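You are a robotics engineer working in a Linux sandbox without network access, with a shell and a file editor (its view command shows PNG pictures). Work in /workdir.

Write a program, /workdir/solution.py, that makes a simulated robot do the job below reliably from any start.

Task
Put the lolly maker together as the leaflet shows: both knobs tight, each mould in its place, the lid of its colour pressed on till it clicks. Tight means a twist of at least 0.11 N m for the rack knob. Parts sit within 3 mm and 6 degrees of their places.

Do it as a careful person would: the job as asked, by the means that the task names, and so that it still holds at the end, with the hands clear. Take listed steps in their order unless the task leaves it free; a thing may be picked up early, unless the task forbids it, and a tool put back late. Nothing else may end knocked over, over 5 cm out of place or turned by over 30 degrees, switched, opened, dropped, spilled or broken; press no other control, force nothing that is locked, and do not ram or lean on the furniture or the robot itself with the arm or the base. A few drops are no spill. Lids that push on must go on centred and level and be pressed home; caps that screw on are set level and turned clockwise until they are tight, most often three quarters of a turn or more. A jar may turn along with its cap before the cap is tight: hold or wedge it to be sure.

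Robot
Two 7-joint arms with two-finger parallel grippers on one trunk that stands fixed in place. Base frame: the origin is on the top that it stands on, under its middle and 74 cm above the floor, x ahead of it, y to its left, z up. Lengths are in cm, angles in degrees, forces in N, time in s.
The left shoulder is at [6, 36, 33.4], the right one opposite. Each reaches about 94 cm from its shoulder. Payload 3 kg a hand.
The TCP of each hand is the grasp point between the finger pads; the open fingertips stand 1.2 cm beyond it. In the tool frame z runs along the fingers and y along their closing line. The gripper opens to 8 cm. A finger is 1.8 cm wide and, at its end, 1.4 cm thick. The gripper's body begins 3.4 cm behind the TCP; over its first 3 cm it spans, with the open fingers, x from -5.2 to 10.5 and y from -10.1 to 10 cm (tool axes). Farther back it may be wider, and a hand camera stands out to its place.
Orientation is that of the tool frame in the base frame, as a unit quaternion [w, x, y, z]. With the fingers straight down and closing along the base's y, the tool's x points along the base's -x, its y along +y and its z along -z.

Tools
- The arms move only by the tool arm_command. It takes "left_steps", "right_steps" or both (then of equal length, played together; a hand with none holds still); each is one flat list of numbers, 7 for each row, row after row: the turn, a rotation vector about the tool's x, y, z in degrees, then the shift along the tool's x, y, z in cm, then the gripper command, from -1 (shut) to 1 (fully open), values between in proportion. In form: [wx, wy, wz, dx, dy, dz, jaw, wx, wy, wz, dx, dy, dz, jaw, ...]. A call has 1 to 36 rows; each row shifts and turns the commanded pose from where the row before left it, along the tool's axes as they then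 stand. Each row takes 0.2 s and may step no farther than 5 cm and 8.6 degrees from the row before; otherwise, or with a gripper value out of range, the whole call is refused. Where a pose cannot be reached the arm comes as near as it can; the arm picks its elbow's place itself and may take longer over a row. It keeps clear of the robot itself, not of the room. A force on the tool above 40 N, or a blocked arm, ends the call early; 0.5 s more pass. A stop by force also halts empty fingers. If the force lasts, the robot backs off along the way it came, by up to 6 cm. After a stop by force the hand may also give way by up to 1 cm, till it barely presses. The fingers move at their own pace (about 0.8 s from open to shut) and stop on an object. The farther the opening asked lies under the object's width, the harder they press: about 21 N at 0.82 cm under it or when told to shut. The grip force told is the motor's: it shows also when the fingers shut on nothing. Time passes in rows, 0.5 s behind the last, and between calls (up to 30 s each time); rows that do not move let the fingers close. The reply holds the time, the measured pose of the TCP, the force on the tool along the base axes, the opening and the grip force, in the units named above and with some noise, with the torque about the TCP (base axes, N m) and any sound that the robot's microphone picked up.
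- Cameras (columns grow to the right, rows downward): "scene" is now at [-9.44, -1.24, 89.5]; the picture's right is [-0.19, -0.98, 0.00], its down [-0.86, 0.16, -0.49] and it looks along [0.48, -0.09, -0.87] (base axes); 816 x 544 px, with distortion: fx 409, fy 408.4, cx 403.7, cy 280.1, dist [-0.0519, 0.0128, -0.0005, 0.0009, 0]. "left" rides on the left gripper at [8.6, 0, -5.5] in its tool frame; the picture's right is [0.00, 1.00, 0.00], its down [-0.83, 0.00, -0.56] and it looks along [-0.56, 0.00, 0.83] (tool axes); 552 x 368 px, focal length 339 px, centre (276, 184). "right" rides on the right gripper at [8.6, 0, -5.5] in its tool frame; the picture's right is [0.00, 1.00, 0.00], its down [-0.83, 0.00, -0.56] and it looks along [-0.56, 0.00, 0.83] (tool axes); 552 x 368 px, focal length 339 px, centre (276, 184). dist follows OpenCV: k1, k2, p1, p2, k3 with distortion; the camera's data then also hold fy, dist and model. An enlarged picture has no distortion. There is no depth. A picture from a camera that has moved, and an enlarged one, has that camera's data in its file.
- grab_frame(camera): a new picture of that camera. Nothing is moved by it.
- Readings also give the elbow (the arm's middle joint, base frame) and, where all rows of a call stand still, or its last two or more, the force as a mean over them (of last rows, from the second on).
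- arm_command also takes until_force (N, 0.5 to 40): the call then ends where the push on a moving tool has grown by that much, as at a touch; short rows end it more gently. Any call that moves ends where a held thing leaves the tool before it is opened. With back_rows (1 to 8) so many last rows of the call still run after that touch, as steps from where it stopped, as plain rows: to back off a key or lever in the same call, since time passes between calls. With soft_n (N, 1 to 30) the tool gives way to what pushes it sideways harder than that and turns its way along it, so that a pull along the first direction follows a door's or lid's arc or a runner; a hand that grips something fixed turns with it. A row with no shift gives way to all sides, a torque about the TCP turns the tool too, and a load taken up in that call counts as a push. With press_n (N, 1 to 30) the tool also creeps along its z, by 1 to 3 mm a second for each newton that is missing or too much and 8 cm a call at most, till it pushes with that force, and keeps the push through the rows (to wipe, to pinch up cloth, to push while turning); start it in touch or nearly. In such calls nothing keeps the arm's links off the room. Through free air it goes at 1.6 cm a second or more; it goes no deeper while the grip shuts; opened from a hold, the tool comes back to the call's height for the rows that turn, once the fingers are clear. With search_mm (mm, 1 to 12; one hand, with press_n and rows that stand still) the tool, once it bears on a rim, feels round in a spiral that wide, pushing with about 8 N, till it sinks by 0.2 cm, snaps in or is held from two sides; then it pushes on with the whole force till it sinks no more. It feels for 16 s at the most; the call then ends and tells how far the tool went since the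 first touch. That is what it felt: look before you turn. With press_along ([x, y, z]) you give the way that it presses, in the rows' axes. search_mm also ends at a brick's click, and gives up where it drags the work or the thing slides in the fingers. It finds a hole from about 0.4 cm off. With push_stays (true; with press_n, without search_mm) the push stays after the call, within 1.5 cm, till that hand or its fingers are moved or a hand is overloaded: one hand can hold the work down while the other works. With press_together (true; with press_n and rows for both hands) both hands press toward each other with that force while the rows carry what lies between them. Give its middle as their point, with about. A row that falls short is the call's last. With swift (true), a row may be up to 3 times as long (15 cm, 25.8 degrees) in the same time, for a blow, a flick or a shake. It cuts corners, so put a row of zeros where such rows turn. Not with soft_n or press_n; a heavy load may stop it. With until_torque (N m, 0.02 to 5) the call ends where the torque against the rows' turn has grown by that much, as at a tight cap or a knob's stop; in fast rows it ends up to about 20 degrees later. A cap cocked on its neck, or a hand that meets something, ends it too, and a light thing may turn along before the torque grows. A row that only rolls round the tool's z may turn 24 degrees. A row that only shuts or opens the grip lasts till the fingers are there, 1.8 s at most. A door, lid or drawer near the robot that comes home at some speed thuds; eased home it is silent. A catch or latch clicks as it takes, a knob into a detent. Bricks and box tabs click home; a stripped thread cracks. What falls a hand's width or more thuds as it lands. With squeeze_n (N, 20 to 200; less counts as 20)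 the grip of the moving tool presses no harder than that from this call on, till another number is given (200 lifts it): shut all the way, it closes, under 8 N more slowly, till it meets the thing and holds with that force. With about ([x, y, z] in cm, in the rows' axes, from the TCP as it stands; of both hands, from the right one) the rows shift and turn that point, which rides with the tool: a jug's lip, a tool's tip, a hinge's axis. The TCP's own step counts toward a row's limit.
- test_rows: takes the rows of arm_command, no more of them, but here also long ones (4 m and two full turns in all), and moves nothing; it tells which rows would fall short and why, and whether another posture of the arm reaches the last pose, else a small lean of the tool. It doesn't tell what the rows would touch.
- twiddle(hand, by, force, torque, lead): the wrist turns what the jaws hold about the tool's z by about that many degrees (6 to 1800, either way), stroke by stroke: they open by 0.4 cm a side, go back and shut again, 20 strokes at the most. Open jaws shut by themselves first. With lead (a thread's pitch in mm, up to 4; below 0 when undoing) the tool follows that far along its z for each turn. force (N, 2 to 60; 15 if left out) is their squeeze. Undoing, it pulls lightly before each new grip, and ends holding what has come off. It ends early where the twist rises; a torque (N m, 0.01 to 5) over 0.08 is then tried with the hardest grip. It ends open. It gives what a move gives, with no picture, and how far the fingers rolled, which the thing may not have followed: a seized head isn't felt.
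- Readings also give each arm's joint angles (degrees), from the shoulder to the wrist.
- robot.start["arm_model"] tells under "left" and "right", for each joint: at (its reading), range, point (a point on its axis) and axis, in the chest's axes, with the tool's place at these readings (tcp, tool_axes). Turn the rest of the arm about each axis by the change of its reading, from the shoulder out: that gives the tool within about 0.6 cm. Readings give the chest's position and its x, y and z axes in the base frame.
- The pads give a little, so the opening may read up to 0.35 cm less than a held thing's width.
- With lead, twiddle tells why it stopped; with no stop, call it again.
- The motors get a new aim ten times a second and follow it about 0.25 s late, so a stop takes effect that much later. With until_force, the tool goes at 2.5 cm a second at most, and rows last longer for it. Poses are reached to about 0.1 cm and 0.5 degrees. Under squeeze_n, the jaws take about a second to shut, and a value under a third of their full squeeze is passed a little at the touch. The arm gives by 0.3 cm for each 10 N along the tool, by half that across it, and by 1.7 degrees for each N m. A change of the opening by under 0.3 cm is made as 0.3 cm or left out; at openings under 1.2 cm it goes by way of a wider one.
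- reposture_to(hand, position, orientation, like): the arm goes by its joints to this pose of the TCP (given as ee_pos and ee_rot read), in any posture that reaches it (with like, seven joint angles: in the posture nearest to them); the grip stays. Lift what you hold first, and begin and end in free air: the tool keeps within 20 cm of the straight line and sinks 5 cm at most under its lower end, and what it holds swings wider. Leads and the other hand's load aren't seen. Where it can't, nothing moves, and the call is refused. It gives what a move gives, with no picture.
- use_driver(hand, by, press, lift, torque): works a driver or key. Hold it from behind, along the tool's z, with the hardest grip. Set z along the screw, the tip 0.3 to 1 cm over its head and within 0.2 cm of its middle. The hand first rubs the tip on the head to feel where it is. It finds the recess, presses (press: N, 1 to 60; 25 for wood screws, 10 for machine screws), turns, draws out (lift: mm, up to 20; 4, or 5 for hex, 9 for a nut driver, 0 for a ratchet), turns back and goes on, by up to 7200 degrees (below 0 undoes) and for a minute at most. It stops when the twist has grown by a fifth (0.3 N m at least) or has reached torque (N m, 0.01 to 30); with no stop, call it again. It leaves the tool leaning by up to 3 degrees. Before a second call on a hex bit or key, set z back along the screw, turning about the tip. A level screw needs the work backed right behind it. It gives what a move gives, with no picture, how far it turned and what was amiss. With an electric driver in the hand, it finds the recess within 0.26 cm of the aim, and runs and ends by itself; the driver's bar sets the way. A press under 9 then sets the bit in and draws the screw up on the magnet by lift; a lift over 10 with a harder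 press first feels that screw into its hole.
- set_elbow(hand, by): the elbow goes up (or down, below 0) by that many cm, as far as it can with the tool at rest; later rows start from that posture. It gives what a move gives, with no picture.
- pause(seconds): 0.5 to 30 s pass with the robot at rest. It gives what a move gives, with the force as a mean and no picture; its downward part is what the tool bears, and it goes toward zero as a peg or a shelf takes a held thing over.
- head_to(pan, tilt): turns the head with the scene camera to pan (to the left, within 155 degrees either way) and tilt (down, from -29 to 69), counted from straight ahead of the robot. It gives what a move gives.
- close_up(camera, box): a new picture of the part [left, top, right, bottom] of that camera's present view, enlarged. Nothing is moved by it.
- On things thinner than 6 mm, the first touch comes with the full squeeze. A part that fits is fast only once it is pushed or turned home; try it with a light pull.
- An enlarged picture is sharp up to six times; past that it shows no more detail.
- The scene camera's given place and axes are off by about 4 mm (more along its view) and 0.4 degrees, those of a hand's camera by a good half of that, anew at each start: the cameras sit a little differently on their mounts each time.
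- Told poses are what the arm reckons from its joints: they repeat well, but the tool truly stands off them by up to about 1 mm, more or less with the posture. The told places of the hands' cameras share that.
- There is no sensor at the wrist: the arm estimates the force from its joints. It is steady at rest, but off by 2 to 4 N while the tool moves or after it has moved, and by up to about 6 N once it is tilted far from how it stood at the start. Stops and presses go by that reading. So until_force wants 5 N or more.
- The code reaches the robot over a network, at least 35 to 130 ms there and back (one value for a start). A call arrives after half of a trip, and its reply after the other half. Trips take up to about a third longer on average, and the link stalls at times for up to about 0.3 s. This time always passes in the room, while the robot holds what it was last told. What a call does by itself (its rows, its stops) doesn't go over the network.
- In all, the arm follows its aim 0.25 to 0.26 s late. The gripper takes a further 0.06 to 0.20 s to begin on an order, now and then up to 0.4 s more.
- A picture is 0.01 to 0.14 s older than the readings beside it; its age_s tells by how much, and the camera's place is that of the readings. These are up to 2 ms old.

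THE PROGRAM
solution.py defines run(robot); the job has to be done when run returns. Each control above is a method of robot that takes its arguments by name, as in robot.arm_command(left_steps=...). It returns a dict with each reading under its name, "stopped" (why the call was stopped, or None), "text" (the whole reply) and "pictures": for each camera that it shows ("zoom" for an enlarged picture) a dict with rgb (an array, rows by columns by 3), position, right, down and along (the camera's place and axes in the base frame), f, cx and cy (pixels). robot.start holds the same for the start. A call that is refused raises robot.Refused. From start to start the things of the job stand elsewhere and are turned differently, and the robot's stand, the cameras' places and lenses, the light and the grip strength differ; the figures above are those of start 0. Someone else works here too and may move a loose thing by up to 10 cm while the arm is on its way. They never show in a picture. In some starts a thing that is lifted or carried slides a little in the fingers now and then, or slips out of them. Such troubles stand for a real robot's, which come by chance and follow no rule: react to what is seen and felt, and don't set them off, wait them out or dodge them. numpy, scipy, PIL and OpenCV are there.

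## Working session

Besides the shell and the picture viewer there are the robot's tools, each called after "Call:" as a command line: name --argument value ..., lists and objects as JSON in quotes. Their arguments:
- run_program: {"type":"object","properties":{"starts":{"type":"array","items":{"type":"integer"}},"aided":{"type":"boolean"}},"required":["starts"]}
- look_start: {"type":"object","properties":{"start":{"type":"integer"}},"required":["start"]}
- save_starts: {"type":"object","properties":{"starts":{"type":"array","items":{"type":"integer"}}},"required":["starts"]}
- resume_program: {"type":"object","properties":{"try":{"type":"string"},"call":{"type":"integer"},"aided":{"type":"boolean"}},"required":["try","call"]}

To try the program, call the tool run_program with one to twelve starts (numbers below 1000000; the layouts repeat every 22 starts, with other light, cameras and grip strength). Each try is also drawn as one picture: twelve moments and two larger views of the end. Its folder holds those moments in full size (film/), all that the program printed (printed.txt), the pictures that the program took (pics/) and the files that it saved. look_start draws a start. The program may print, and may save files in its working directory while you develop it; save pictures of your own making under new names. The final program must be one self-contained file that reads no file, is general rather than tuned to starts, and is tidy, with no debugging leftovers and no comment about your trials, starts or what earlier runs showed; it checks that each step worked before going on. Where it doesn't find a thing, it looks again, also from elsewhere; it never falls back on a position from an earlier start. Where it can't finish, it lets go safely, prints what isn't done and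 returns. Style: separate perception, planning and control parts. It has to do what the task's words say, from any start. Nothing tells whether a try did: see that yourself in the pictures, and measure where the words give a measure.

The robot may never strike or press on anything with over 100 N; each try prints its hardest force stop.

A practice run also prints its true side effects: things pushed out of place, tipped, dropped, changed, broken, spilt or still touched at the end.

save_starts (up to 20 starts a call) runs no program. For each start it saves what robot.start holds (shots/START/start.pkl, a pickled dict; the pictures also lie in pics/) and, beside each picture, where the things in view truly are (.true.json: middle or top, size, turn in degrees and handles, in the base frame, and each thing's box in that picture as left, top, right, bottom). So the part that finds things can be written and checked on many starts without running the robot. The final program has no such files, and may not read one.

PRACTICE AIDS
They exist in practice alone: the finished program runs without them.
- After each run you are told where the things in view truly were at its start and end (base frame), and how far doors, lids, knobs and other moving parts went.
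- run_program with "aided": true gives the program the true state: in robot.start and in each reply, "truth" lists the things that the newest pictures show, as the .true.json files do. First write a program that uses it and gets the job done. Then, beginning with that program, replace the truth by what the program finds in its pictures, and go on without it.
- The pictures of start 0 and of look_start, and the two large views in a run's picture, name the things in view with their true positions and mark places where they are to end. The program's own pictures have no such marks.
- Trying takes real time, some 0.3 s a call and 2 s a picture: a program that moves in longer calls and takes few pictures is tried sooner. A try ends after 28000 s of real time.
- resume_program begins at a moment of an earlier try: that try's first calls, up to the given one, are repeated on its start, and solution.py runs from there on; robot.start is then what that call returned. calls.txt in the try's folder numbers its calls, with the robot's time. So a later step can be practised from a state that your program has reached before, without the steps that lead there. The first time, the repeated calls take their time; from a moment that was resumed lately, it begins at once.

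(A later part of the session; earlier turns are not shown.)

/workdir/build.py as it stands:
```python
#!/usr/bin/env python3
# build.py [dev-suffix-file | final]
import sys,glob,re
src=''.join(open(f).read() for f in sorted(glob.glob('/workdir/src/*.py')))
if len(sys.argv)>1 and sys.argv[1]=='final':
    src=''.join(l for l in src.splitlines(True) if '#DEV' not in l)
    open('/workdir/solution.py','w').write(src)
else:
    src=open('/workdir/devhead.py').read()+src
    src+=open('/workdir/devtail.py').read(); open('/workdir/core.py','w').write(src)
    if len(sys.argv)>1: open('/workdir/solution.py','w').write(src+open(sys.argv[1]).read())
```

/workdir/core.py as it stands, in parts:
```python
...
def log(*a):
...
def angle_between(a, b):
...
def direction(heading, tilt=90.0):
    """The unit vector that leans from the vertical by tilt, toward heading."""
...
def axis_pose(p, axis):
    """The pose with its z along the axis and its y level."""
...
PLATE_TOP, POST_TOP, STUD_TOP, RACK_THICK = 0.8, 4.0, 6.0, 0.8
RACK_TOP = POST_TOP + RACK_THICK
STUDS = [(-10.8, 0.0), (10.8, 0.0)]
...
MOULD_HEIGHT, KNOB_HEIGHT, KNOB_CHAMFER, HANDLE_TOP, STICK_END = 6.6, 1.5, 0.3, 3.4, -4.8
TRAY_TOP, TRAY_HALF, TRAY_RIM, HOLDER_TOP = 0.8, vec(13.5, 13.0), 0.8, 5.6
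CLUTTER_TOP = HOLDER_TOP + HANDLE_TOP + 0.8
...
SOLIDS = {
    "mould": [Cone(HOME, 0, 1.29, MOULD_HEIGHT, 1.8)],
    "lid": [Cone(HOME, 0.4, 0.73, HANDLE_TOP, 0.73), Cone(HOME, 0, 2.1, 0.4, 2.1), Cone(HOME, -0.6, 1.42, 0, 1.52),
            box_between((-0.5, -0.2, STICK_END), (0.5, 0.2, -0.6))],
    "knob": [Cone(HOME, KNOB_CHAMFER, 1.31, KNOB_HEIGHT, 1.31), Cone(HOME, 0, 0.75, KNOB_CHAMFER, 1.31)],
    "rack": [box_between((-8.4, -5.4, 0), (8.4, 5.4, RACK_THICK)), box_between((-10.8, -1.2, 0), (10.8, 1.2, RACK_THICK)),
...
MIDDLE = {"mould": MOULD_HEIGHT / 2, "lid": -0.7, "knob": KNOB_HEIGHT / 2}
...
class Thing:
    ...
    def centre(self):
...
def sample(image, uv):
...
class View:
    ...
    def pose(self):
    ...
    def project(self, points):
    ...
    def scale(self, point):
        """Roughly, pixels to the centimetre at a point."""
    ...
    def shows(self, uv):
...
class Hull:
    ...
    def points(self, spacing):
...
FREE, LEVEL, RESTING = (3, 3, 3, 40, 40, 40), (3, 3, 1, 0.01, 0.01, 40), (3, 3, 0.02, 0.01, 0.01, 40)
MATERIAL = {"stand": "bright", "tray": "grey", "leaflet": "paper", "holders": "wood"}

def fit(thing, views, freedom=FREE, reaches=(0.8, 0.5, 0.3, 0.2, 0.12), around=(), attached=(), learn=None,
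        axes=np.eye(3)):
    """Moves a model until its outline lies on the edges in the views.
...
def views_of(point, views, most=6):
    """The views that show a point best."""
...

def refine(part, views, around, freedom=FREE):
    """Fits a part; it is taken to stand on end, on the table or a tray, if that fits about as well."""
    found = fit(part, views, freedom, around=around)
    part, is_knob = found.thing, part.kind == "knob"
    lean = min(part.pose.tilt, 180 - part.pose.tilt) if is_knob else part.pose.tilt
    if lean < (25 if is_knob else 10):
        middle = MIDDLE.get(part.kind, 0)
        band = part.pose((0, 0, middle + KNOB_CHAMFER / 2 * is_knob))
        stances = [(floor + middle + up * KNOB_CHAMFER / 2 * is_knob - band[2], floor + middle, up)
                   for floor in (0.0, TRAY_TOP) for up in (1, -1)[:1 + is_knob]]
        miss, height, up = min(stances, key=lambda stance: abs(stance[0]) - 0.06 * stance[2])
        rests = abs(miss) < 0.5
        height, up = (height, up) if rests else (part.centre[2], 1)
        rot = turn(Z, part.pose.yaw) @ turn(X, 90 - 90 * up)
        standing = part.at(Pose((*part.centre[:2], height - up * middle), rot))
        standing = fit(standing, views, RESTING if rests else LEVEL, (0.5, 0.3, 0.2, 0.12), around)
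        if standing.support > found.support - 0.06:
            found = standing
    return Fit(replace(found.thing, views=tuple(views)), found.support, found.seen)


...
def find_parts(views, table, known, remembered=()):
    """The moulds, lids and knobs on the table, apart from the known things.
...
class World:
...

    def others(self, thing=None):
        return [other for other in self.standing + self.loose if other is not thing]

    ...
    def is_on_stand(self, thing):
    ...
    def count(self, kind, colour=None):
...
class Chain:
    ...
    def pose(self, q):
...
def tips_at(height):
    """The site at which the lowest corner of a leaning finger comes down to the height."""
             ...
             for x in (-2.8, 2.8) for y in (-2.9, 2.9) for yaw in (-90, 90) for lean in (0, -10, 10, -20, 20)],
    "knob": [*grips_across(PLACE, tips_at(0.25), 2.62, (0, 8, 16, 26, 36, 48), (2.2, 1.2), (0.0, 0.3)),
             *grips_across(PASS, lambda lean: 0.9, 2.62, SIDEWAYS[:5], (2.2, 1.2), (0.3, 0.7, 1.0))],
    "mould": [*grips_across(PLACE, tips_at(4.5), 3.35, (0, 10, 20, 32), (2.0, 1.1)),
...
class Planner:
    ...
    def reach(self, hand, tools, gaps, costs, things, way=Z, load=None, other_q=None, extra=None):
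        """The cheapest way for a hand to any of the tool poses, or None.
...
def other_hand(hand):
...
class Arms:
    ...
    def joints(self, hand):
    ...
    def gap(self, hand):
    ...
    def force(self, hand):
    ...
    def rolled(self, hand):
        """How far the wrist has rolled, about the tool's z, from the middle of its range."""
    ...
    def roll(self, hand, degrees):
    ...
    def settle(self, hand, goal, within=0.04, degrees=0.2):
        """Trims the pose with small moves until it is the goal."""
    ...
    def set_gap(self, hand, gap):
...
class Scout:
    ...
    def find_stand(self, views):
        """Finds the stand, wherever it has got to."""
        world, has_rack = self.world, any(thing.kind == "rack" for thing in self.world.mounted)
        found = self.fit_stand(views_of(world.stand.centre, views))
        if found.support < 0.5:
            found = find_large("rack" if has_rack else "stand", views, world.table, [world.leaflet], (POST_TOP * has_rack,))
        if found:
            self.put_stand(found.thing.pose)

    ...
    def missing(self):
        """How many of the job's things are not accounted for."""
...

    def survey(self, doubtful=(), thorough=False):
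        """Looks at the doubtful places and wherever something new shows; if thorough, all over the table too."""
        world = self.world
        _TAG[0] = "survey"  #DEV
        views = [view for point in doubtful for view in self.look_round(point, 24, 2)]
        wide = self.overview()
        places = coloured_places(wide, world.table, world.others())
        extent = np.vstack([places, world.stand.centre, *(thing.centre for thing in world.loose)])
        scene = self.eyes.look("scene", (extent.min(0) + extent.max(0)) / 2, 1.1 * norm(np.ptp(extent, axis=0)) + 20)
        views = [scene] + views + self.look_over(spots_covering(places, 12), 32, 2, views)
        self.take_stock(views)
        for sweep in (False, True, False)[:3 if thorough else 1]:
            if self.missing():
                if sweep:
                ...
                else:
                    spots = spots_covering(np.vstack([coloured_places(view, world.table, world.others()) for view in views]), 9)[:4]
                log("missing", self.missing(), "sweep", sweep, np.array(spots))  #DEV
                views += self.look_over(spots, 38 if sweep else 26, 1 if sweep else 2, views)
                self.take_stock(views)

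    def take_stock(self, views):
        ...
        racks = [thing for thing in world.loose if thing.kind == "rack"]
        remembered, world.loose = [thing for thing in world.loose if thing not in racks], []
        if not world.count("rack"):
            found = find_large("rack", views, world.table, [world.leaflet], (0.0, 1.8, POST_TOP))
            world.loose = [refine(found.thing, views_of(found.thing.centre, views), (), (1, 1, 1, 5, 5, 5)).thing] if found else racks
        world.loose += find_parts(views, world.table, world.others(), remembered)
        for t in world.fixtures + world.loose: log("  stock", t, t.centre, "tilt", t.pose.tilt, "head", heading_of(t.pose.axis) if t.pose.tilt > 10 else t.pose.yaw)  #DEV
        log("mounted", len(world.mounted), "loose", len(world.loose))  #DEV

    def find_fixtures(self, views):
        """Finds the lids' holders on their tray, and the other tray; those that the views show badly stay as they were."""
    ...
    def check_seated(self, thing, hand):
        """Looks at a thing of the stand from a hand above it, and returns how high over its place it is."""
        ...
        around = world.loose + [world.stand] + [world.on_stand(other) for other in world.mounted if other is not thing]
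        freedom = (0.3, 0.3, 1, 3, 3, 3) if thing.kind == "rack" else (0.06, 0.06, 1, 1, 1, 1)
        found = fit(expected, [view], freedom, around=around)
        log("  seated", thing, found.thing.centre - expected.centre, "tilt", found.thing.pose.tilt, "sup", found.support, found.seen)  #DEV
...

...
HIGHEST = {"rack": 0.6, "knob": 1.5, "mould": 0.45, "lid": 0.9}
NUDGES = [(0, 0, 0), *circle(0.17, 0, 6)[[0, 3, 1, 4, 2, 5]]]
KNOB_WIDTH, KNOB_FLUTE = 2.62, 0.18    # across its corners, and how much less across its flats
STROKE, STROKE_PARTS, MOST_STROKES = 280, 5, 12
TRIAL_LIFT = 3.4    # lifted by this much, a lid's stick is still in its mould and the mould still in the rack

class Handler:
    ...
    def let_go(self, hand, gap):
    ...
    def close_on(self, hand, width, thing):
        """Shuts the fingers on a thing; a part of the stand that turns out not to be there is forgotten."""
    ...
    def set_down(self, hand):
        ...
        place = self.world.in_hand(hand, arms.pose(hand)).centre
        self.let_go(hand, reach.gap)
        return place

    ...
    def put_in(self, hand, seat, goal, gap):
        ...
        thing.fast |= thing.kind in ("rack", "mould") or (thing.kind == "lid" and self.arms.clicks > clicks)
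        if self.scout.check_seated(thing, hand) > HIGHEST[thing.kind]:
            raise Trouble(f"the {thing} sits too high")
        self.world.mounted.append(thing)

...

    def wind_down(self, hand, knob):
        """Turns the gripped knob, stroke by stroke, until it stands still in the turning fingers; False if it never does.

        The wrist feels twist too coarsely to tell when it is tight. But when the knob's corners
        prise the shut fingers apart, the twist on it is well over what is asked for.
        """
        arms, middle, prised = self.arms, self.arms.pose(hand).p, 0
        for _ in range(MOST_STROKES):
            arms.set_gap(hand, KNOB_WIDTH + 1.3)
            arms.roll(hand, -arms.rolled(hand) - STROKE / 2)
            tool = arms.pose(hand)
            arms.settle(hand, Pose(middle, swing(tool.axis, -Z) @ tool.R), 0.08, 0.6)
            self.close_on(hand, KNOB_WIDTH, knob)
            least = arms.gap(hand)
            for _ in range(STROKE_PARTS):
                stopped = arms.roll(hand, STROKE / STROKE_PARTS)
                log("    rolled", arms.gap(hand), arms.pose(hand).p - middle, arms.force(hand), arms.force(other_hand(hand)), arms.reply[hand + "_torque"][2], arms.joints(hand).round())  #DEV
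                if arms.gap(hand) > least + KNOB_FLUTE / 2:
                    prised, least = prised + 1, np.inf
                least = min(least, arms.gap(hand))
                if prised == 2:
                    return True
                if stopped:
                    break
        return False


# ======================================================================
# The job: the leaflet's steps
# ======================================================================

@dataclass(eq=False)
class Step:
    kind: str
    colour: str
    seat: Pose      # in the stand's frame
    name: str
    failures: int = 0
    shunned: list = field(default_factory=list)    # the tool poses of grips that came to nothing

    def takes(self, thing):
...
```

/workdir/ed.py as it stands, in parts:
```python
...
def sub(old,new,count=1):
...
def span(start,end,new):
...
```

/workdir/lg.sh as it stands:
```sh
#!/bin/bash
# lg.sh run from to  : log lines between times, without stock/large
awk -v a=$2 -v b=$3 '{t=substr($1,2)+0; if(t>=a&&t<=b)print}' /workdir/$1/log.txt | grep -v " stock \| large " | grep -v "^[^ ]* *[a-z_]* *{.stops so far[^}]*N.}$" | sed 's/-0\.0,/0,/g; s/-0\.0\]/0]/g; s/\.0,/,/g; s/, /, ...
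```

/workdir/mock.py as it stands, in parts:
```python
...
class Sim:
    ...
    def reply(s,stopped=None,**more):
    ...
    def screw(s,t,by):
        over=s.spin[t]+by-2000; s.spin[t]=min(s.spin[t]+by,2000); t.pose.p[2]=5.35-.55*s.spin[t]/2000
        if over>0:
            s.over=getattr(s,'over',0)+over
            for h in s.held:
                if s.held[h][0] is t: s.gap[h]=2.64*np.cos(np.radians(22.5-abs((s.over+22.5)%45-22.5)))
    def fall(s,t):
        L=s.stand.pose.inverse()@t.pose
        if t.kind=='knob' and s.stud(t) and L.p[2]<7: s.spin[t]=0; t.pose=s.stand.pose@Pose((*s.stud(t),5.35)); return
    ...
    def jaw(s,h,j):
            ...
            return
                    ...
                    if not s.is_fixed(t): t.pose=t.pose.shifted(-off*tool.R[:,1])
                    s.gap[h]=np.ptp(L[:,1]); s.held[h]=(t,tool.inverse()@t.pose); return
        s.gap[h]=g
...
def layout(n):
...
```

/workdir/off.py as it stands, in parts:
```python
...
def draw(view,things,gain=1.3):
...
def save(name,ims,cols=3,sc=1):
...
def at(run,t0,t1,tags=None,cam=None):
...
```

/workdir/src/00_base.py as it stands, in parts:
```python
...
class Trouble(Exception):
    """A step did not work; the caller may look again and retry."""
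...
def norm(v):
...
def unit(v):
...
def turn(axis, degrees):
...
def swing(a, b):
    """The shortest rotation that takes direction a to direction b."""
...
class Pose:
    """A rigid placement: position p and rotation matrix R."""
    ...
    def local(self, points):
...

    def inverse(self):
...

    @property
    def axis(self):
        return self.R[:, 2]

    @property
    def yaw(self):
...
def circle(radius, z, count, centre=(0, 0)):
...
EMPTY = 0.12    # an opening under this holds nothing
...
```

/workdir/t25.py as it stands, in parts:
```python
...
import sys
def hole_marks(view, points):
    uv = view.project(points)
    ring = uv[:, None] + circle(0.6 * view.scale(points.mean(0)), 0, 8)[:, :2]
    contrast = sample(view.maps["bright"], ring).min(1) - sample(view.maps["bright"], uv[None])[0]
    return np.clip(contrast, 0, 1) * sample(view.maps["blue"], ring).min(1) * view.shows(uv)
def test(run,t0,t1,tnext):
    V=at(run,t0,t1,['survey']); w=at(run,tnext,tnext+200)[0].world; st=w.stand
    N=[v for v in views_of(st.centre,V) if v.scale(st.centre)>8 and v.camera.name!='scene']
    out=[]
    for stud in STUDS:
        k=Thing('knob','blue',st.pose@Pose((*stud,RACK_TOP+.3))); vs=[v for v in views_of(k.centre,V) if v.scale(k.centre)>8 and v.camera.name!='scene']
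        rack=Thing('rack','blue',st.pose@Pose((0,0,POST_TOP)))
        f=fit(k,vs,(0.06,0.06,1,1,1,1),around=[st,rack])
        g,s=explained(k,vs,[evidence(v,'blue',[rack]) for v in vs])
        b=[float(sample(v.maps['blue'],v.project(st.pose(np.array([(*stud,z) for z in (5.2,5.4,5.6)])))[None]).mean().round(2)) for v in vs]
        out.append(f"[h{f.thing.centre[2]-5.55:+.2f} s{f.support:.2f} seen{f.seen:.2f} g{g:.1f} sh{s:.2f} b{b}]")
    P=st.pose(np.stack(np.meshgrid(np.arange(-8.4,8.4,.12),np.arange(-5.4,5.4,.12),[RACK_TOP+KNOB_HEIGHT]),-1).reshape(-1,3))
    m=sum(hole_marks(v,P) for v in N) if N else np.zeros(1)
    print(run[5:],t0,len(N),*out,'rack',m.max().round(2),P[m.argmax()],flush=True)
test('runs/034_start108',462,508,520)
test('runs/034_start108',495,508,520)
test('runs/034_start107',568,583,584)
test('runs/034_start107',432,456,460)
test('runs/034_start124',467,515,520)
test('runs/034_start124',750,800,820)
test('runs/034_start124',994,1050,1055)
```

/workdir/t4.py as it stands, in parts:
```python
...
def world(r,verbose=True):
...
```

```bash
cd /workdir; cp -r src src_ctx10; cat > _e.py <<'E'
from ed import *
sub('''KNOB_WIDTH, KNOB_FLUTE = 2.62, 0.18    # across its corners, and how much less across its flats
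STROKE, STROKE_PARTS, MOST_STROKES = 280, 5, 12
''','''STROKE, NOTCH, MOST_STROKES = 270, 18, 13    # a knob is turned notch by notch, and gripped anew after each stroke
''')
sub('''TRAY_TOP, TRAY_HALF,''','''KNOB_WIDTH, KNOB_FLATS, KNOB_FACET = 2.64, 2.44, 45    # across its corners, across its flats, degrees between flats
TRAY_TOP, TRAY_HALF,''')
sub('''        self.let_go(hand, reach.gap)
        knob.fast =''','''        self.let_go(hand, reach.gap if arms.gap(hand) > EMPTY else 0)
        knob.fast =''')
span('    def wind_down(self, hand, knob):',None,'''    def wind_down(self, hand, knob):
        """Turns the gripped knob until it stands still in the turning fingers; False if that does not come about.

        The wrist feels twist too coarsely to tell when it is tight. But when the knob's corners prise
        the shut fingers apart, the twist is well over what is asked for. The stroke ends there,
        since a knob that goes on slipping walks out of the pads; a fresh grip confirms it.
        """
        arms, middle, prised = self.arms, self.arms.pose(hand).p, 0
        for _ in range(MOST_STROKES):
            arms.set_gap(hand, KNOB_WIDTH + 1.3)
            arms.roll(hand, -KNOB_FACET * round((arms.rolled(hand) + STROKE / 2 + 10) / KNOB_FACET))
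            tool = arms.pose(hand)
            arms.settle(hand, Pose(middle, swing(tool.axis, -Z) @ tool.R), 0.08, 0.6)
            self.grip_flats(hand, knob)
            least = arms.gap(hand)
            for _ in range(STROKE // NOTCH):
                if arms.roll(hand, NOTCH) or arms.gap(hand) < KNOB_FLATS - 0.2:
                    return False
                log("    rolled", arms.gap(hand), arms.pose(hand).p - middle, arms.force(hand), arms.force(other_hand(hand)), arms.reply[hand + "_torque"][2], arms.joints(hand).round())  #DEV
                least = min(least, arms.gap(hand))
                if arms.gap(hand) > least + 0.09:
                    prised += 1
                    break
            else:
                prised = 0
            if prised == 2:
                return True
        return False

    def grip_flats(self, hand, knob):
        """Shuts the fingers on two flats of a knob; the opening tells how far they are off, but not which way."""
        arms, off = self.arms, 0.0
        self.close_on(hand, KNOB_WIDTH, knob)
        for other_way in (False, True) * 2:
            if arms.gap(hand) < KNOB_FLATS + 0.05:
                break
            off = -2 * off if other_way else KNOB_FACET / 2 - np.degrees(np.arccos(min(arms.gap(hand) / KNOB_WIDTH, 1)))
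            arms.set_gap(hand, KNOB_WIDTH + 1.0)
            arms.roll(hand, off)
            self.close_on(hand, KNOB_WIDTH, knob)
''')
sub('''        if self.scout.check_seated(thing, hand) > HIGHEST[thing.kind]:
            raise Trouble(f"the {thing} sits too high")
''','''        height = self.scout.check_seated(thing, hand)
        if height > HIGHEST[thing.kind] or (thing.kind == "knob" and height < -0.4):
            raise Trouble(f"the {thing} does not sit at the right height")
''')
sub('''def refine(part, views, around, freedom=FREE):
    """Fits a part; it is taken to stand on end, on the table or a tray, if that fits about as well."""
    found = fit(part, views, freedom, around=around)
    part, is_knob = found.thing, part.kind == "knob"
''','''def hole_marks(view, points):
    """How clearly the view shows a knob's hole, a small dark spot in blue, at each of the points (0 to 1)."""
    uv = view.project(points)
    ring = uv[:, None] + circle(0.6 * view.scale(points.mean(0)), 0, 8)[:, :2]
    contrast = sample(view.maps["bright"], ring).min(1) - sample(view.maps["bright"], uv[None])[0]
    return np.clip(contrast, 0, 1) * sample(view.maps["blue"], ring).min(1) * view.shows(uv)


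def unmirrored(found, views, around):
    """A knob's outline is much the same when its axis is mirrored in the line of sight; its hole tells which it is."""
    def merit(candidate):
        faces = [candidate.thing.pose(np.vstack([circle(radius, z, 6) for radius in (0.05, 0.2)])) for z in (0, KNOB_HEIGHT)]
        marks = [hole_marks(view, min(faces, key=lambda face: norm(face.mean(0) - view.pose.p))).max() for view in views]
        return candidate.support + 0.5 * np.mean(marks)

    knob = found.thing
    rot = swing(knob.pose.axis, turn(unit(views[0].pose.p - knob.centre), 180) @ knob.pose.axis) @ knob.pose.R
    return max(found, fit(knob.at(Pose(knob.centre - rot[:, 2] * MIDDLE["knob"], rot)), views, around=around), key=merit)


def knobs_on_rack(stand, views):
    """The knobs on the mounted rack, blue on blue: on a stud one shows by its outline, elsewhere by its hole."""
    def near(point):
        return [view for view in views_of(point, views) if view.scale(point) > 8]

    def knob_at(x, y, z):
        return Thing("knob", "blue", stand.pose @ Pose((x, y, z)))

    around = [stand, Thing("rack", "blue", stand.pose @ Pose((0, 0, POST_TOP)))]
    fits = [fit(knob, near(knob.centre), UPRIGHT_ON_STAND, around=around) for knob in (knob_at(*at, RACK_TOP + 0.3) for at in STUDS)]
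    knobs = [found.thing for found in fits if found.good and found.thing.pose.p[2] > RACK_TOP - 0.3]
    places = np.stack(np.meshgrid(*(np.arange(-half, half, 0.12) for half in SOLIDS["rack"][0].half[:2]), [RACK_TOP]), -1).reshape(-1, 3)
    marks = np.zeros(len(places)) + sum(hole_marks(view, stand.pose(places + KNOB_HEIGHT * Z)) for view in near(stand.centre))
    return knobs + [knob_at(*places[marks.argmax()])] * int(marks.max() > 1.4)


def refine(part, views, around, freedom=FREE):
    """Fits a part; it is taken to stand on end, on the table or a tray, if that fits about as well."""
    found, is_knob = fit(part, views, freedom, around=around), part.kind == "knob"
    if is_knob and found.support:
        found = unmirrored(found, views, around)
    part = found.thing
''')
sub('''MATERIAL = {"stand"''','''UPRIGHT_ON_STAND = (0.06, 0.06, 1, 1, 1, 1)
MATERIAL = {"stand"''')
sub('''else (0.06, 0.06, 1, 1, 1, 1)
''','''else UPRIGHT_ON_STAND
''')
sub('''        remembered, world.loose = [thing for thing in world.loose if thing not in racks], []
''','''        remembered = [thing for thing in world.loose if thing not in racks and not (thing.kind == "knob" and world.is_on_stand(thing))]
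        world.loose = []
''')
sub('''        world.loose += find_parts(views, world.table, world.others(), remembered)
''','''        world.loose += find_parts(views, world.table, world.others(), remembered)
        for knob in knobs_on_rack(world.stand, views) if self.lacks_knob_on_rack() else ():
            if all(norm(knob.centre - other.centre) > 2 for other in world.others() if other.kind == "knob"):
                world.loose.append(knob)
''')
sub('''    def survey(self, doubtful=(), thorough=False):
        """Looks at the doubtful''','''    def lacks_knob_on_rack(self):
        """Whether a knob is missing that might be on the rack, where its colour does not give it away."""
        return self.world.has_rack and self.world.count("knob") < len(STUDS)

    def survey(self, doubtful=(), thorough=False):
        """Looks at the doubtful''')
sub('''                log("missing", self.missing()''','''                    spots += [world.stand.centre] * self.lacks_knob_on_rack()
                log("missing", self.missing()''')
sub('''        world, has_rack = self.world, any(thing.kind == "rack" for thing in self.world.mounted)
''','''        world, has_rack = self.world, self.world.has_rack
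''')
sub('''    def others(self, thing=None):''','''    @property
    def has_rack(self):
        return any(thing.kind == "rack" for thing in self.mounted)

    def others(self, thing=None):''')
sub('tips_at(0.25), 2.62,','tips_at(0.25), KNOB_WIDTH,'); sub('lambda lean: 0.9, 2.62,','lambda lean: 0.9, KNOB_WIDTH,')
s=open('mock.py').read()
a=s.index("        if over>0:"); b=s.index("    def fall(s,t):")
s=s[:a]+'''        for h in s.held:
            if s.held[h][0] is t: s.gap[h]=s.octagon(h,t)
    def octagon(s,h,t): return round(2.64*np.cos(np.radians(22.5-abs((s.tool[h].yaw+s.spin[t]+22.5)%45-22.5))),2)
'''+s[b:]
s=s.replace("s.gap[h]=np.ptp(L[:,1]); s.held[h]=(t,tool.inverse()@t.pose); return","s.gap[h]=s.octagon(h,t) if t in s.spin else np.ptp(L[:,1]); s.held[h]=(t,tool.inverse()@t.pose); return")
open('mock.py','w').write(s)
E
python _e.py; sed -n 44,60p src/00_base.py; ./build.py d0.py; cat > t26.py <<'E'
from off import *
r='runs/034_start107'
v=at(r,469,469,['confirm'])[0]; w=v.world; k=[t for t in w.loose if t.kind=='knob'][0]
V=at(r,100,158,['survey']); vs=views_of(k.centre,V,5)
f=refine(k,vs,w.others(k)); print(f.thing.centre,f.thing.pose.tilt,f.support)
f=refine(k,[v,*vs[:3]],w.others(k),(.5,.5,.5,8,8,8)); print(f.thing.centre,f.thing.pose.tilt,f.support)
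for r,t0,t1 in (('runs/034_start107',568,583),('runs/034_start108',462,508),('runs/034_start124',750,800)):
    V=at(r,t0,t1,['survey']); w=at(r,t1+1,t1+200)[0].world
    print([w.stand.pose.local(k.pose.p) for k in knobs_on_rack(w.stand,V)])
E
python t26.py; python t15.py runs/034_start107 runs/034_start114 runs/034_start117 runs/034_start124
```

```text
def turn(axis, degrees):
    return Rotation.from_rotvec(np.multiply(axis, degrees), degrees=True).as_matrix()


def rotvec(rot):
    return Rotation.from_matrix(rot).as_rotvec(degrees=True)


def angle_between(a, b):
    return np.degrees(np.arccos(np.clip(np.sum(unit(a) * unit(b), -1), -1, 1)))


def swing(a, b):
    """The shortest rotation that takes direction a to direction b."""
    return turn(unit(np.cross(a, b) + 1e-9 * X), angle_between(a, b))


[83.07 23.31  1.63] 58.67989224587504 0.9455782312925171
[82.96 23.39  1.55] 1.2431131930566656e-05 0.9953051643192489
[array([ 6.36, -0.6 ,  4.8 ])]
[array([-10.77,   0.01,   4.82])]
[array([-10.81,   0.01,   4.73]), array([10.88,  0.04,  4.83])]
34_start107 15 min share [0.52 0.54 0.55] [] []
34_start114 21 min share [0.54 0.62 0.67] [] []
34_start117 23 min share [0.56 0.59 0.61] [] []
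34_start124 19 min share [0.45 0.5  0.63] [] []
```

```bash
cd /workdir; cat > t26.py <<'E'
from off import *
r='runs/034_start107'
v=at(r,469,469,['confirm'])[0]; w=v.world; k=[t for t in w.loose if t.kind=='knob'][0]
V=at(r,100,158,['survey']); vs=views_of(k.centre,V,5)
good=refine(k,[v,*vs[:3]],w.others(k),(.5,.5,.5,8,8,8)).thing
ims=[]
for x in vs:
    def m(t):
        faces = [t.pose(np.vstack([circle(radius, z, 6) for radius in (0.05, 0.2)])) for z in (0, KNOB_HEIGHT)]
        return hole_marks(x, min(faces, key=lambda face: norm(face.mean(0) - x.pose.p))).max().round(2)
    print(x.camera.name,round(x.scale(k.centre),1),unit(x.pose.p-k.centre),m(k),m(good))
    u,vv=x.project(k.centre[None])[0].astype(int); im=np.pad(draw(x,[k]),((40,40),(60,60),(0,0)))[vv:vv+80,u:u+120]; ims.append(im)
for t in (k,good): f=fit(t,vs,around=w.others(k)); print(f.thing.pose.tilt,f.support,f.seen)
save('a.png',ims,3,.6)
E
python t26.py
```

```text
left 10.1 [0.05 0.55 0.83] 0.0 1.0
left 9.8 [-0.66 -0.16  0.73] 0.0 1.0
left 9.4 [-0.61  0.14  0.78] 0.0 1.0
left 7.5 [-0.81  0.13  0.57] 0.0 1.0
58.67989224587504 0.9455782312925171 0.9363057324840764
1.0593089205154949 0.96 0.9554140127388535
```

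View /workdir/a.png

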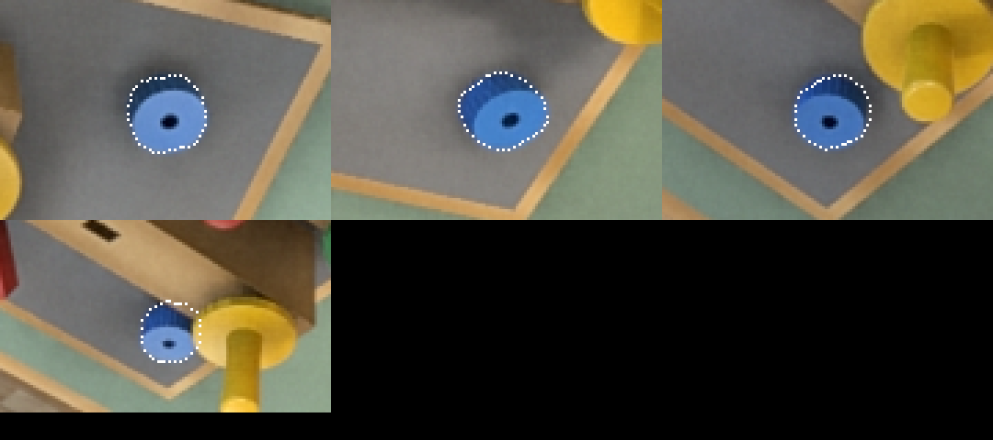

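```bash
cd /workdir; cat > _e.py <<'E'
from ed import *
span('def unmirrored(found','def knobs_on_rack','''def by_its_hole(found, views, around):
    """A knob's outline says little about its axis; if its hole shows somewhere else, it is fitted afresh from there."""
    knob, middle = found.thing, MIDDLE["knob"]
    axes = np.array([direction(heading, tilt) for tilt in range(5, 120, 10)
                     for heading in np.arange(0, 360, 10 / np.sin(np.radians(tilt)))])
    marks = sum(hole_marks(view, knob.centre + middle * axes) * (axes @ unit(view.pose.p - knob.centre) > 0.3) for view in views)
    axis = unit((marks > 0.8 * marks.max()) @ axes)
    if marks.max() < max(0.9, 0.4 * len(views)) or abs(axis @ knob.pose.axis) > np.cos(np.radians(25)):
        return found
    afresh = fit(knob.at(axis_pose(knob.centre - middle * axis, axis)), views, around=around)
    return afresh if afresh.support > found.support - 0.15 else found


''')
sub('found = unmirrored(found','found = by_its_hole(found')
E
python _e.py; ./build.py d0.py; cat > t26.py <<'E'
from off import *
import mock,sys
for r in sys.argv[1:]:
    n=int(r.split('start')[1])%22; T=mock.layout(n)
    V=at(r,60,260,('survey',)); k=[i for i,v in enumerate(V) if v.camera.name=='scene']; V=V[1:k[2]] if len(k)>2 else V[1:]
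    later=at(r,V[-1].t+1,V[-1].t+60)
    if not later or not later[0].world: continue
    w=later[0].world; out=[]
    for k in [t for t in w.loose if t.kind=='knob']:
        vs=views_of(k.centre,V,5); f=refine(k,vs,w.others(k)); t=min((t for t in T if t.kind=='knob'),key=lambda t:norm(t.centre-k.centre))
        R=[]
        for a in (direction(0,60),direction(120,60),direction(240,90)):
            g=refine(k.at(axis_pose(k.centre-.75*a,a)),vs,w.others(k)); R.append(round(angle_between(g.thing.pose.axis,f.thing.pose.axis)))
        out.append(f"true {t.pose.tilt:.0f} old {k.pose.tilt:.0f} new {f.thing.pose.tilt:.0f} s{f.support:.2f} d{norm(f.thing.centre-t.centre):.2f} {R} |")
    print(r[5:],n,*out,flush=True)
E
python t26.py runs/034* > o1.txt & python t26.py runs/029* runs/027* > o2.txt; wait; cat o1.txt o2.txt
```

```text
034_start107 19 true 16 old 18 new 18 s0.94 d0.07 [0, 0, 0] | true 0 old 60 new 0 s0.98 d0.05 [0, 0, 0] |
034_start108 20 true 0 old 0 new 0 s0.95 d0.09 [0, 0, 0] | true 0 old 0 new 0 s1.00 d0.14 [0, 0, 0] |
034_start114 4 true 0 old 0 new 0 s0.99 d0.11 [0, 0, 0] | true 39 old 41 new 40 s0.98 d0.09 [18, 0, 1] |
034_start117 7 true 0 old 0 new 0 s0.87 d0.06 [0, 0, 0] | true 24 old 23 new 23 s0.98 d0.20 [0, 0, 0] |
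034_start123 13 true 0 old 127 new 0 s0.90 d0.06 [0, 0, 0] | true 0 old 0 new 0 s0.90 d0.07 [0, 0, 0] |
034_start124 14 true 0 old 0 new 0 s0.96 d0.09 [0, 0, 0] | true 0 old 0 new 0 s0.99 d0.06 [0, 0, 0] |
034_start143 11 true 0 old 0 new 0 s0.98 d0.09 [0, 0, 0] | true 0 old 0 new 0 s0.92 d0.09 [0, 0, 0] |
029_start101 13 true 0 old 0 new 0 s0.99 d0.06 [0, 0, 0] | true 0 old 0 new 0 s0.89 d0.12 [0, 0, 0] |
029_start102 14 true 0 old 0 new 0 s0.96 d0.10 [0, 0, 0] | true 0 old 0 new 0 s0.95 d0.07 [0, 0, 0] |
029_start103 15 true 0 old 0 new 0 s0.98 d0.09 [0, 0, 0] | true 0 old 0 new 0 s0.98 d0.14 [0, 0, 0] |
029_start104 16 true 0 old 0 new 0 s0.86 d0.17 [0, 0, 0] | true 0 old 0 new 0 s0.97 d0.14 [0, 0, 0] |
029_start105 17 true 0 old 0 new 0 s0.98 d0.14 [0, 0, 0] | true 0 old 0 new 0 s0.98 d0.09 [0, 0, 0] |
029_start106 18 true 0 old 0 new 0 s0.99 d0.11 [0, 0, 0] | true 36 old 36 new 35 s0.99 d0.03 [38, 68, 79] |
029_start121 11 true 0 old 0 new 0 s0.99 d0.10 [0, 0, 0] | true 0 old 0 new 0 s0.98 d0.11 [0, 0, 0] |
027_start100 12 true 0 old 0 new 0 s0.99 d0.12 [0, 0, 0] | true 0 old 0 new 0 s1.00 d0.17 [0, 0, 0] |
027_start88 0 true 0 old 0 new 0 s0.98 d0.14 [0, 0, 0] | true 0 old 0 new 0 s1.00 d0.12 [36, 0, 0] |
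027_start94 6 true 0 old 0 new 0 s1.00 d0.07 [0, 0, 0] | true 0 old 0 new 0 s0.99 d0.11 [0, 0, 0] |
027_start96 8 true 0 old 126 new 0 s1.00 d0.09 [0, 0, 0] | true 0 old 0 new 0 s1.00 d0.19 [0, 0, 0] |
027_start97 9 true 0 old 0 new 0 s0.99 d0.11 [0, 0, 0] | true 0 old 0 new 0 s0.99 d0.09 [0, 0, 0] |
027_start98 10 true 0 old 0 new 0 s0.92 d0.08 [0, 0, 0] | true 34 old 34 new 34 s0.98 d0.17 [1, 0, 0] |
027_start99 11 true 0 old 0 new 0 s0.99 d0.11 [0, 0, 0] | true 0 old 0 new 0 s0.98 d0.13 [0, 0, 0] |
```

```bash
cd /workdir
(timeout 560 python m1.py d0.py 19 > o1.txt 2>&1 &  timeout 560 python m1.py d0.py 13 > o2.txt 2>&1; wait); cat o1.txt o2.txt; grep "rolled\|closed" mk/19/log.txt | awk '/closed/{printf "\n%s closed %s: ",$1,$5; next} /rolled/{printf "%s ",$3}' | head -30
```

```text
Trouble with the right knob: there is no grip on any knob for it.
The lolly maker is put together.
19 sim 1077 real 296 clicked 6 knobs [2000, 2000]
The lolly maker is put together.
13 sim 1187 real 285 clicked 6 knobs [2000, 2000]

[206] closed 2.36: 
[234] closed 2.6: 
[266] closed 2.68: 
[275] closed 2.6: 
[278] closed 2.6: 
[280] closed 2.45: 2.45 2.45 2.45 2.45 2.45 2.45 2.45 2.45 2.45 2.45 2.45 2.45 2.45 2.45 2.45 
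[295] closed 2.45: 2.45 2.45 2.45 2.45 2.45 2.45 2.45 2.45 2.45 2.45 2.45 2.45 2.45 2.45 2.45 
[310] closed 2.45: 2.45 2.45 2.45 2.45 2.45 2.45 2.45 2.45 2.45 2.45 2.45 2.45 2.45 2.45 2.45 
[324] closed 2.45: 2.45 2.45 2.45 2.45 2.45 2.45 2.45 2.45 2.45 2.45 2.45 2.45 2.45 2.45 2.45 
[339] closed 2.45: 2.45 2.45 2.45 2.45 2.45 2.45 2.45 2.45 2.45 2.45 2.45 2.45 2.45 2.45 2.45 
[354] closed 2.45: 2.45 2.45 2.45 2.45 2.45 2.45 2.45 2.45 2.45 2.45 2.45 2.45 2.45 2.45 2.45 
[369] closed 2.45: 2.45 2.45 2.45 2.45 2.45 2.45 2.45 2.45 2.45 2.45 2.45 2.45 2.45 2.45 2.45 
[384] closed 2.45: 2.45 2.45 2.45 2.45 2.45 2.45 2.63 
[392] closed 2.63: 
[394] closed 2.59: 
[396] closed 2.46: 2.63 
[429] closed 2.62: 
[460] closed 2.68: 
[469] closed 2.6: 
[472] closed 2.6: 
[474] closed 2.45: 2.45 2.45 2.45 2.45 2.45 2.45 2.45 2.45 2.45 2.45 2.45 2.45 2.45 2.45 2.45 
[489] closed 2.45: 2.45 2.45 2.45 2.45 2.45 2.45 2.45 2.45 2.45 2.45 2.45 2.45 2.45 2.45 2.45 
[504] closed 2.45: 2.45 2.45 2.45 2.45 2.45 2.45 2.45 2.45 2.45 2.45 2.45 2.45 2.45 2.45 2.45 
[518] closed 2.45: 2.45 2.45 2.45 2.45 2.45 2.45 2.45 2.45 2.45 2.45 2.45 2.45 2.45 2.45 2.45 
[533] closed 2.45: 2.45 2.45 2.45 2.45 2.45 2.45 2.45 2.45 2.45 2.45 2.45 2.45 2.45 2.45 2.45 
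[548] closed 2.45: 2.45 2.45 2.45 2.45 2.45 2.45 2.45 2.45 2.45 2.45 2.45 2.45 2.45 2.45 2.45 
[563] closed 2.45: 2.45 2.45 2.45 2.45 2.45 2.45 2.45 2.45 2.45 2.45 2.45 2.45 2.45 2.45 2.45 
[578] closed 2.45: 2.45 2.45 2.45 2.45 2.45 2.45 2.63 
[586] closed 2.63: 
```

```bash
cd /workdir; ./lg.sh mk/19 396 432 170; grep "stock knob" mk/19/log.txt | cut -c1-100
```

```text
[396] closed right gap 2.46 for 2.64 force [0,0,0.0]
[397] rolled 2.63 [0,0,0.0] [0,0,0.0] [0,0,0.0] 0 [-10,29,46,138,-47,29,-158.0]
[399] stand [0.01,0.01,0] -0.08 sup 1.0 0.32
[399] seated knob [0,0,0.01] tilt 0.05 sup 1.0 0.68
[403] STEP the right knob
[403] TROUBLE there is no grip on any knob for it 
[420] stand [0.56,0.04,0] -0.18 sup 0.97 0.84
[420] mounted 2 loose 13
[420] STEP the right knob
[420] pick knob [65.21,36.48,0.89] tilt 15.77 left place -16 2.64 3.84 cost 7.5 [-13.42,23.34,10.92,116.79,11.56,41.81,-36.07]
[424] confirm knob [65.21,36.48,0.89] shift 0.02 sup 1.0 1.0 share 0.84
[424] joint [65.19,36.5,0.93] tilt 15.68 sup 1.0
[429] advance left short [0,0,0.0] force [0,0,0.0]
[429] closed left gap 2.62 for 2.64 force [0,0,0.0]
[432] held [0.02,0,0.02] [0.02,0.12,-0.01] sup 1.0 0.54 gap 2.62
[432] STEP the right knob
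[432] place left [57.86,10.5,6.76] tilt 16.12 4.04 cost 0.99 [4.3,23.36,19.3,116.69,10.26,47.35,-118.06]
[187]   stock knob [83.02, 23.4, 1.55] tilt 0.0 head -28.04
[187]   stock knob [65.23, 36.39, 1.04] tilt 62.98 head 88.46
[420]   stock knob [65.21, 36.48, 0.89] tilt 15.77 head 19.44
```

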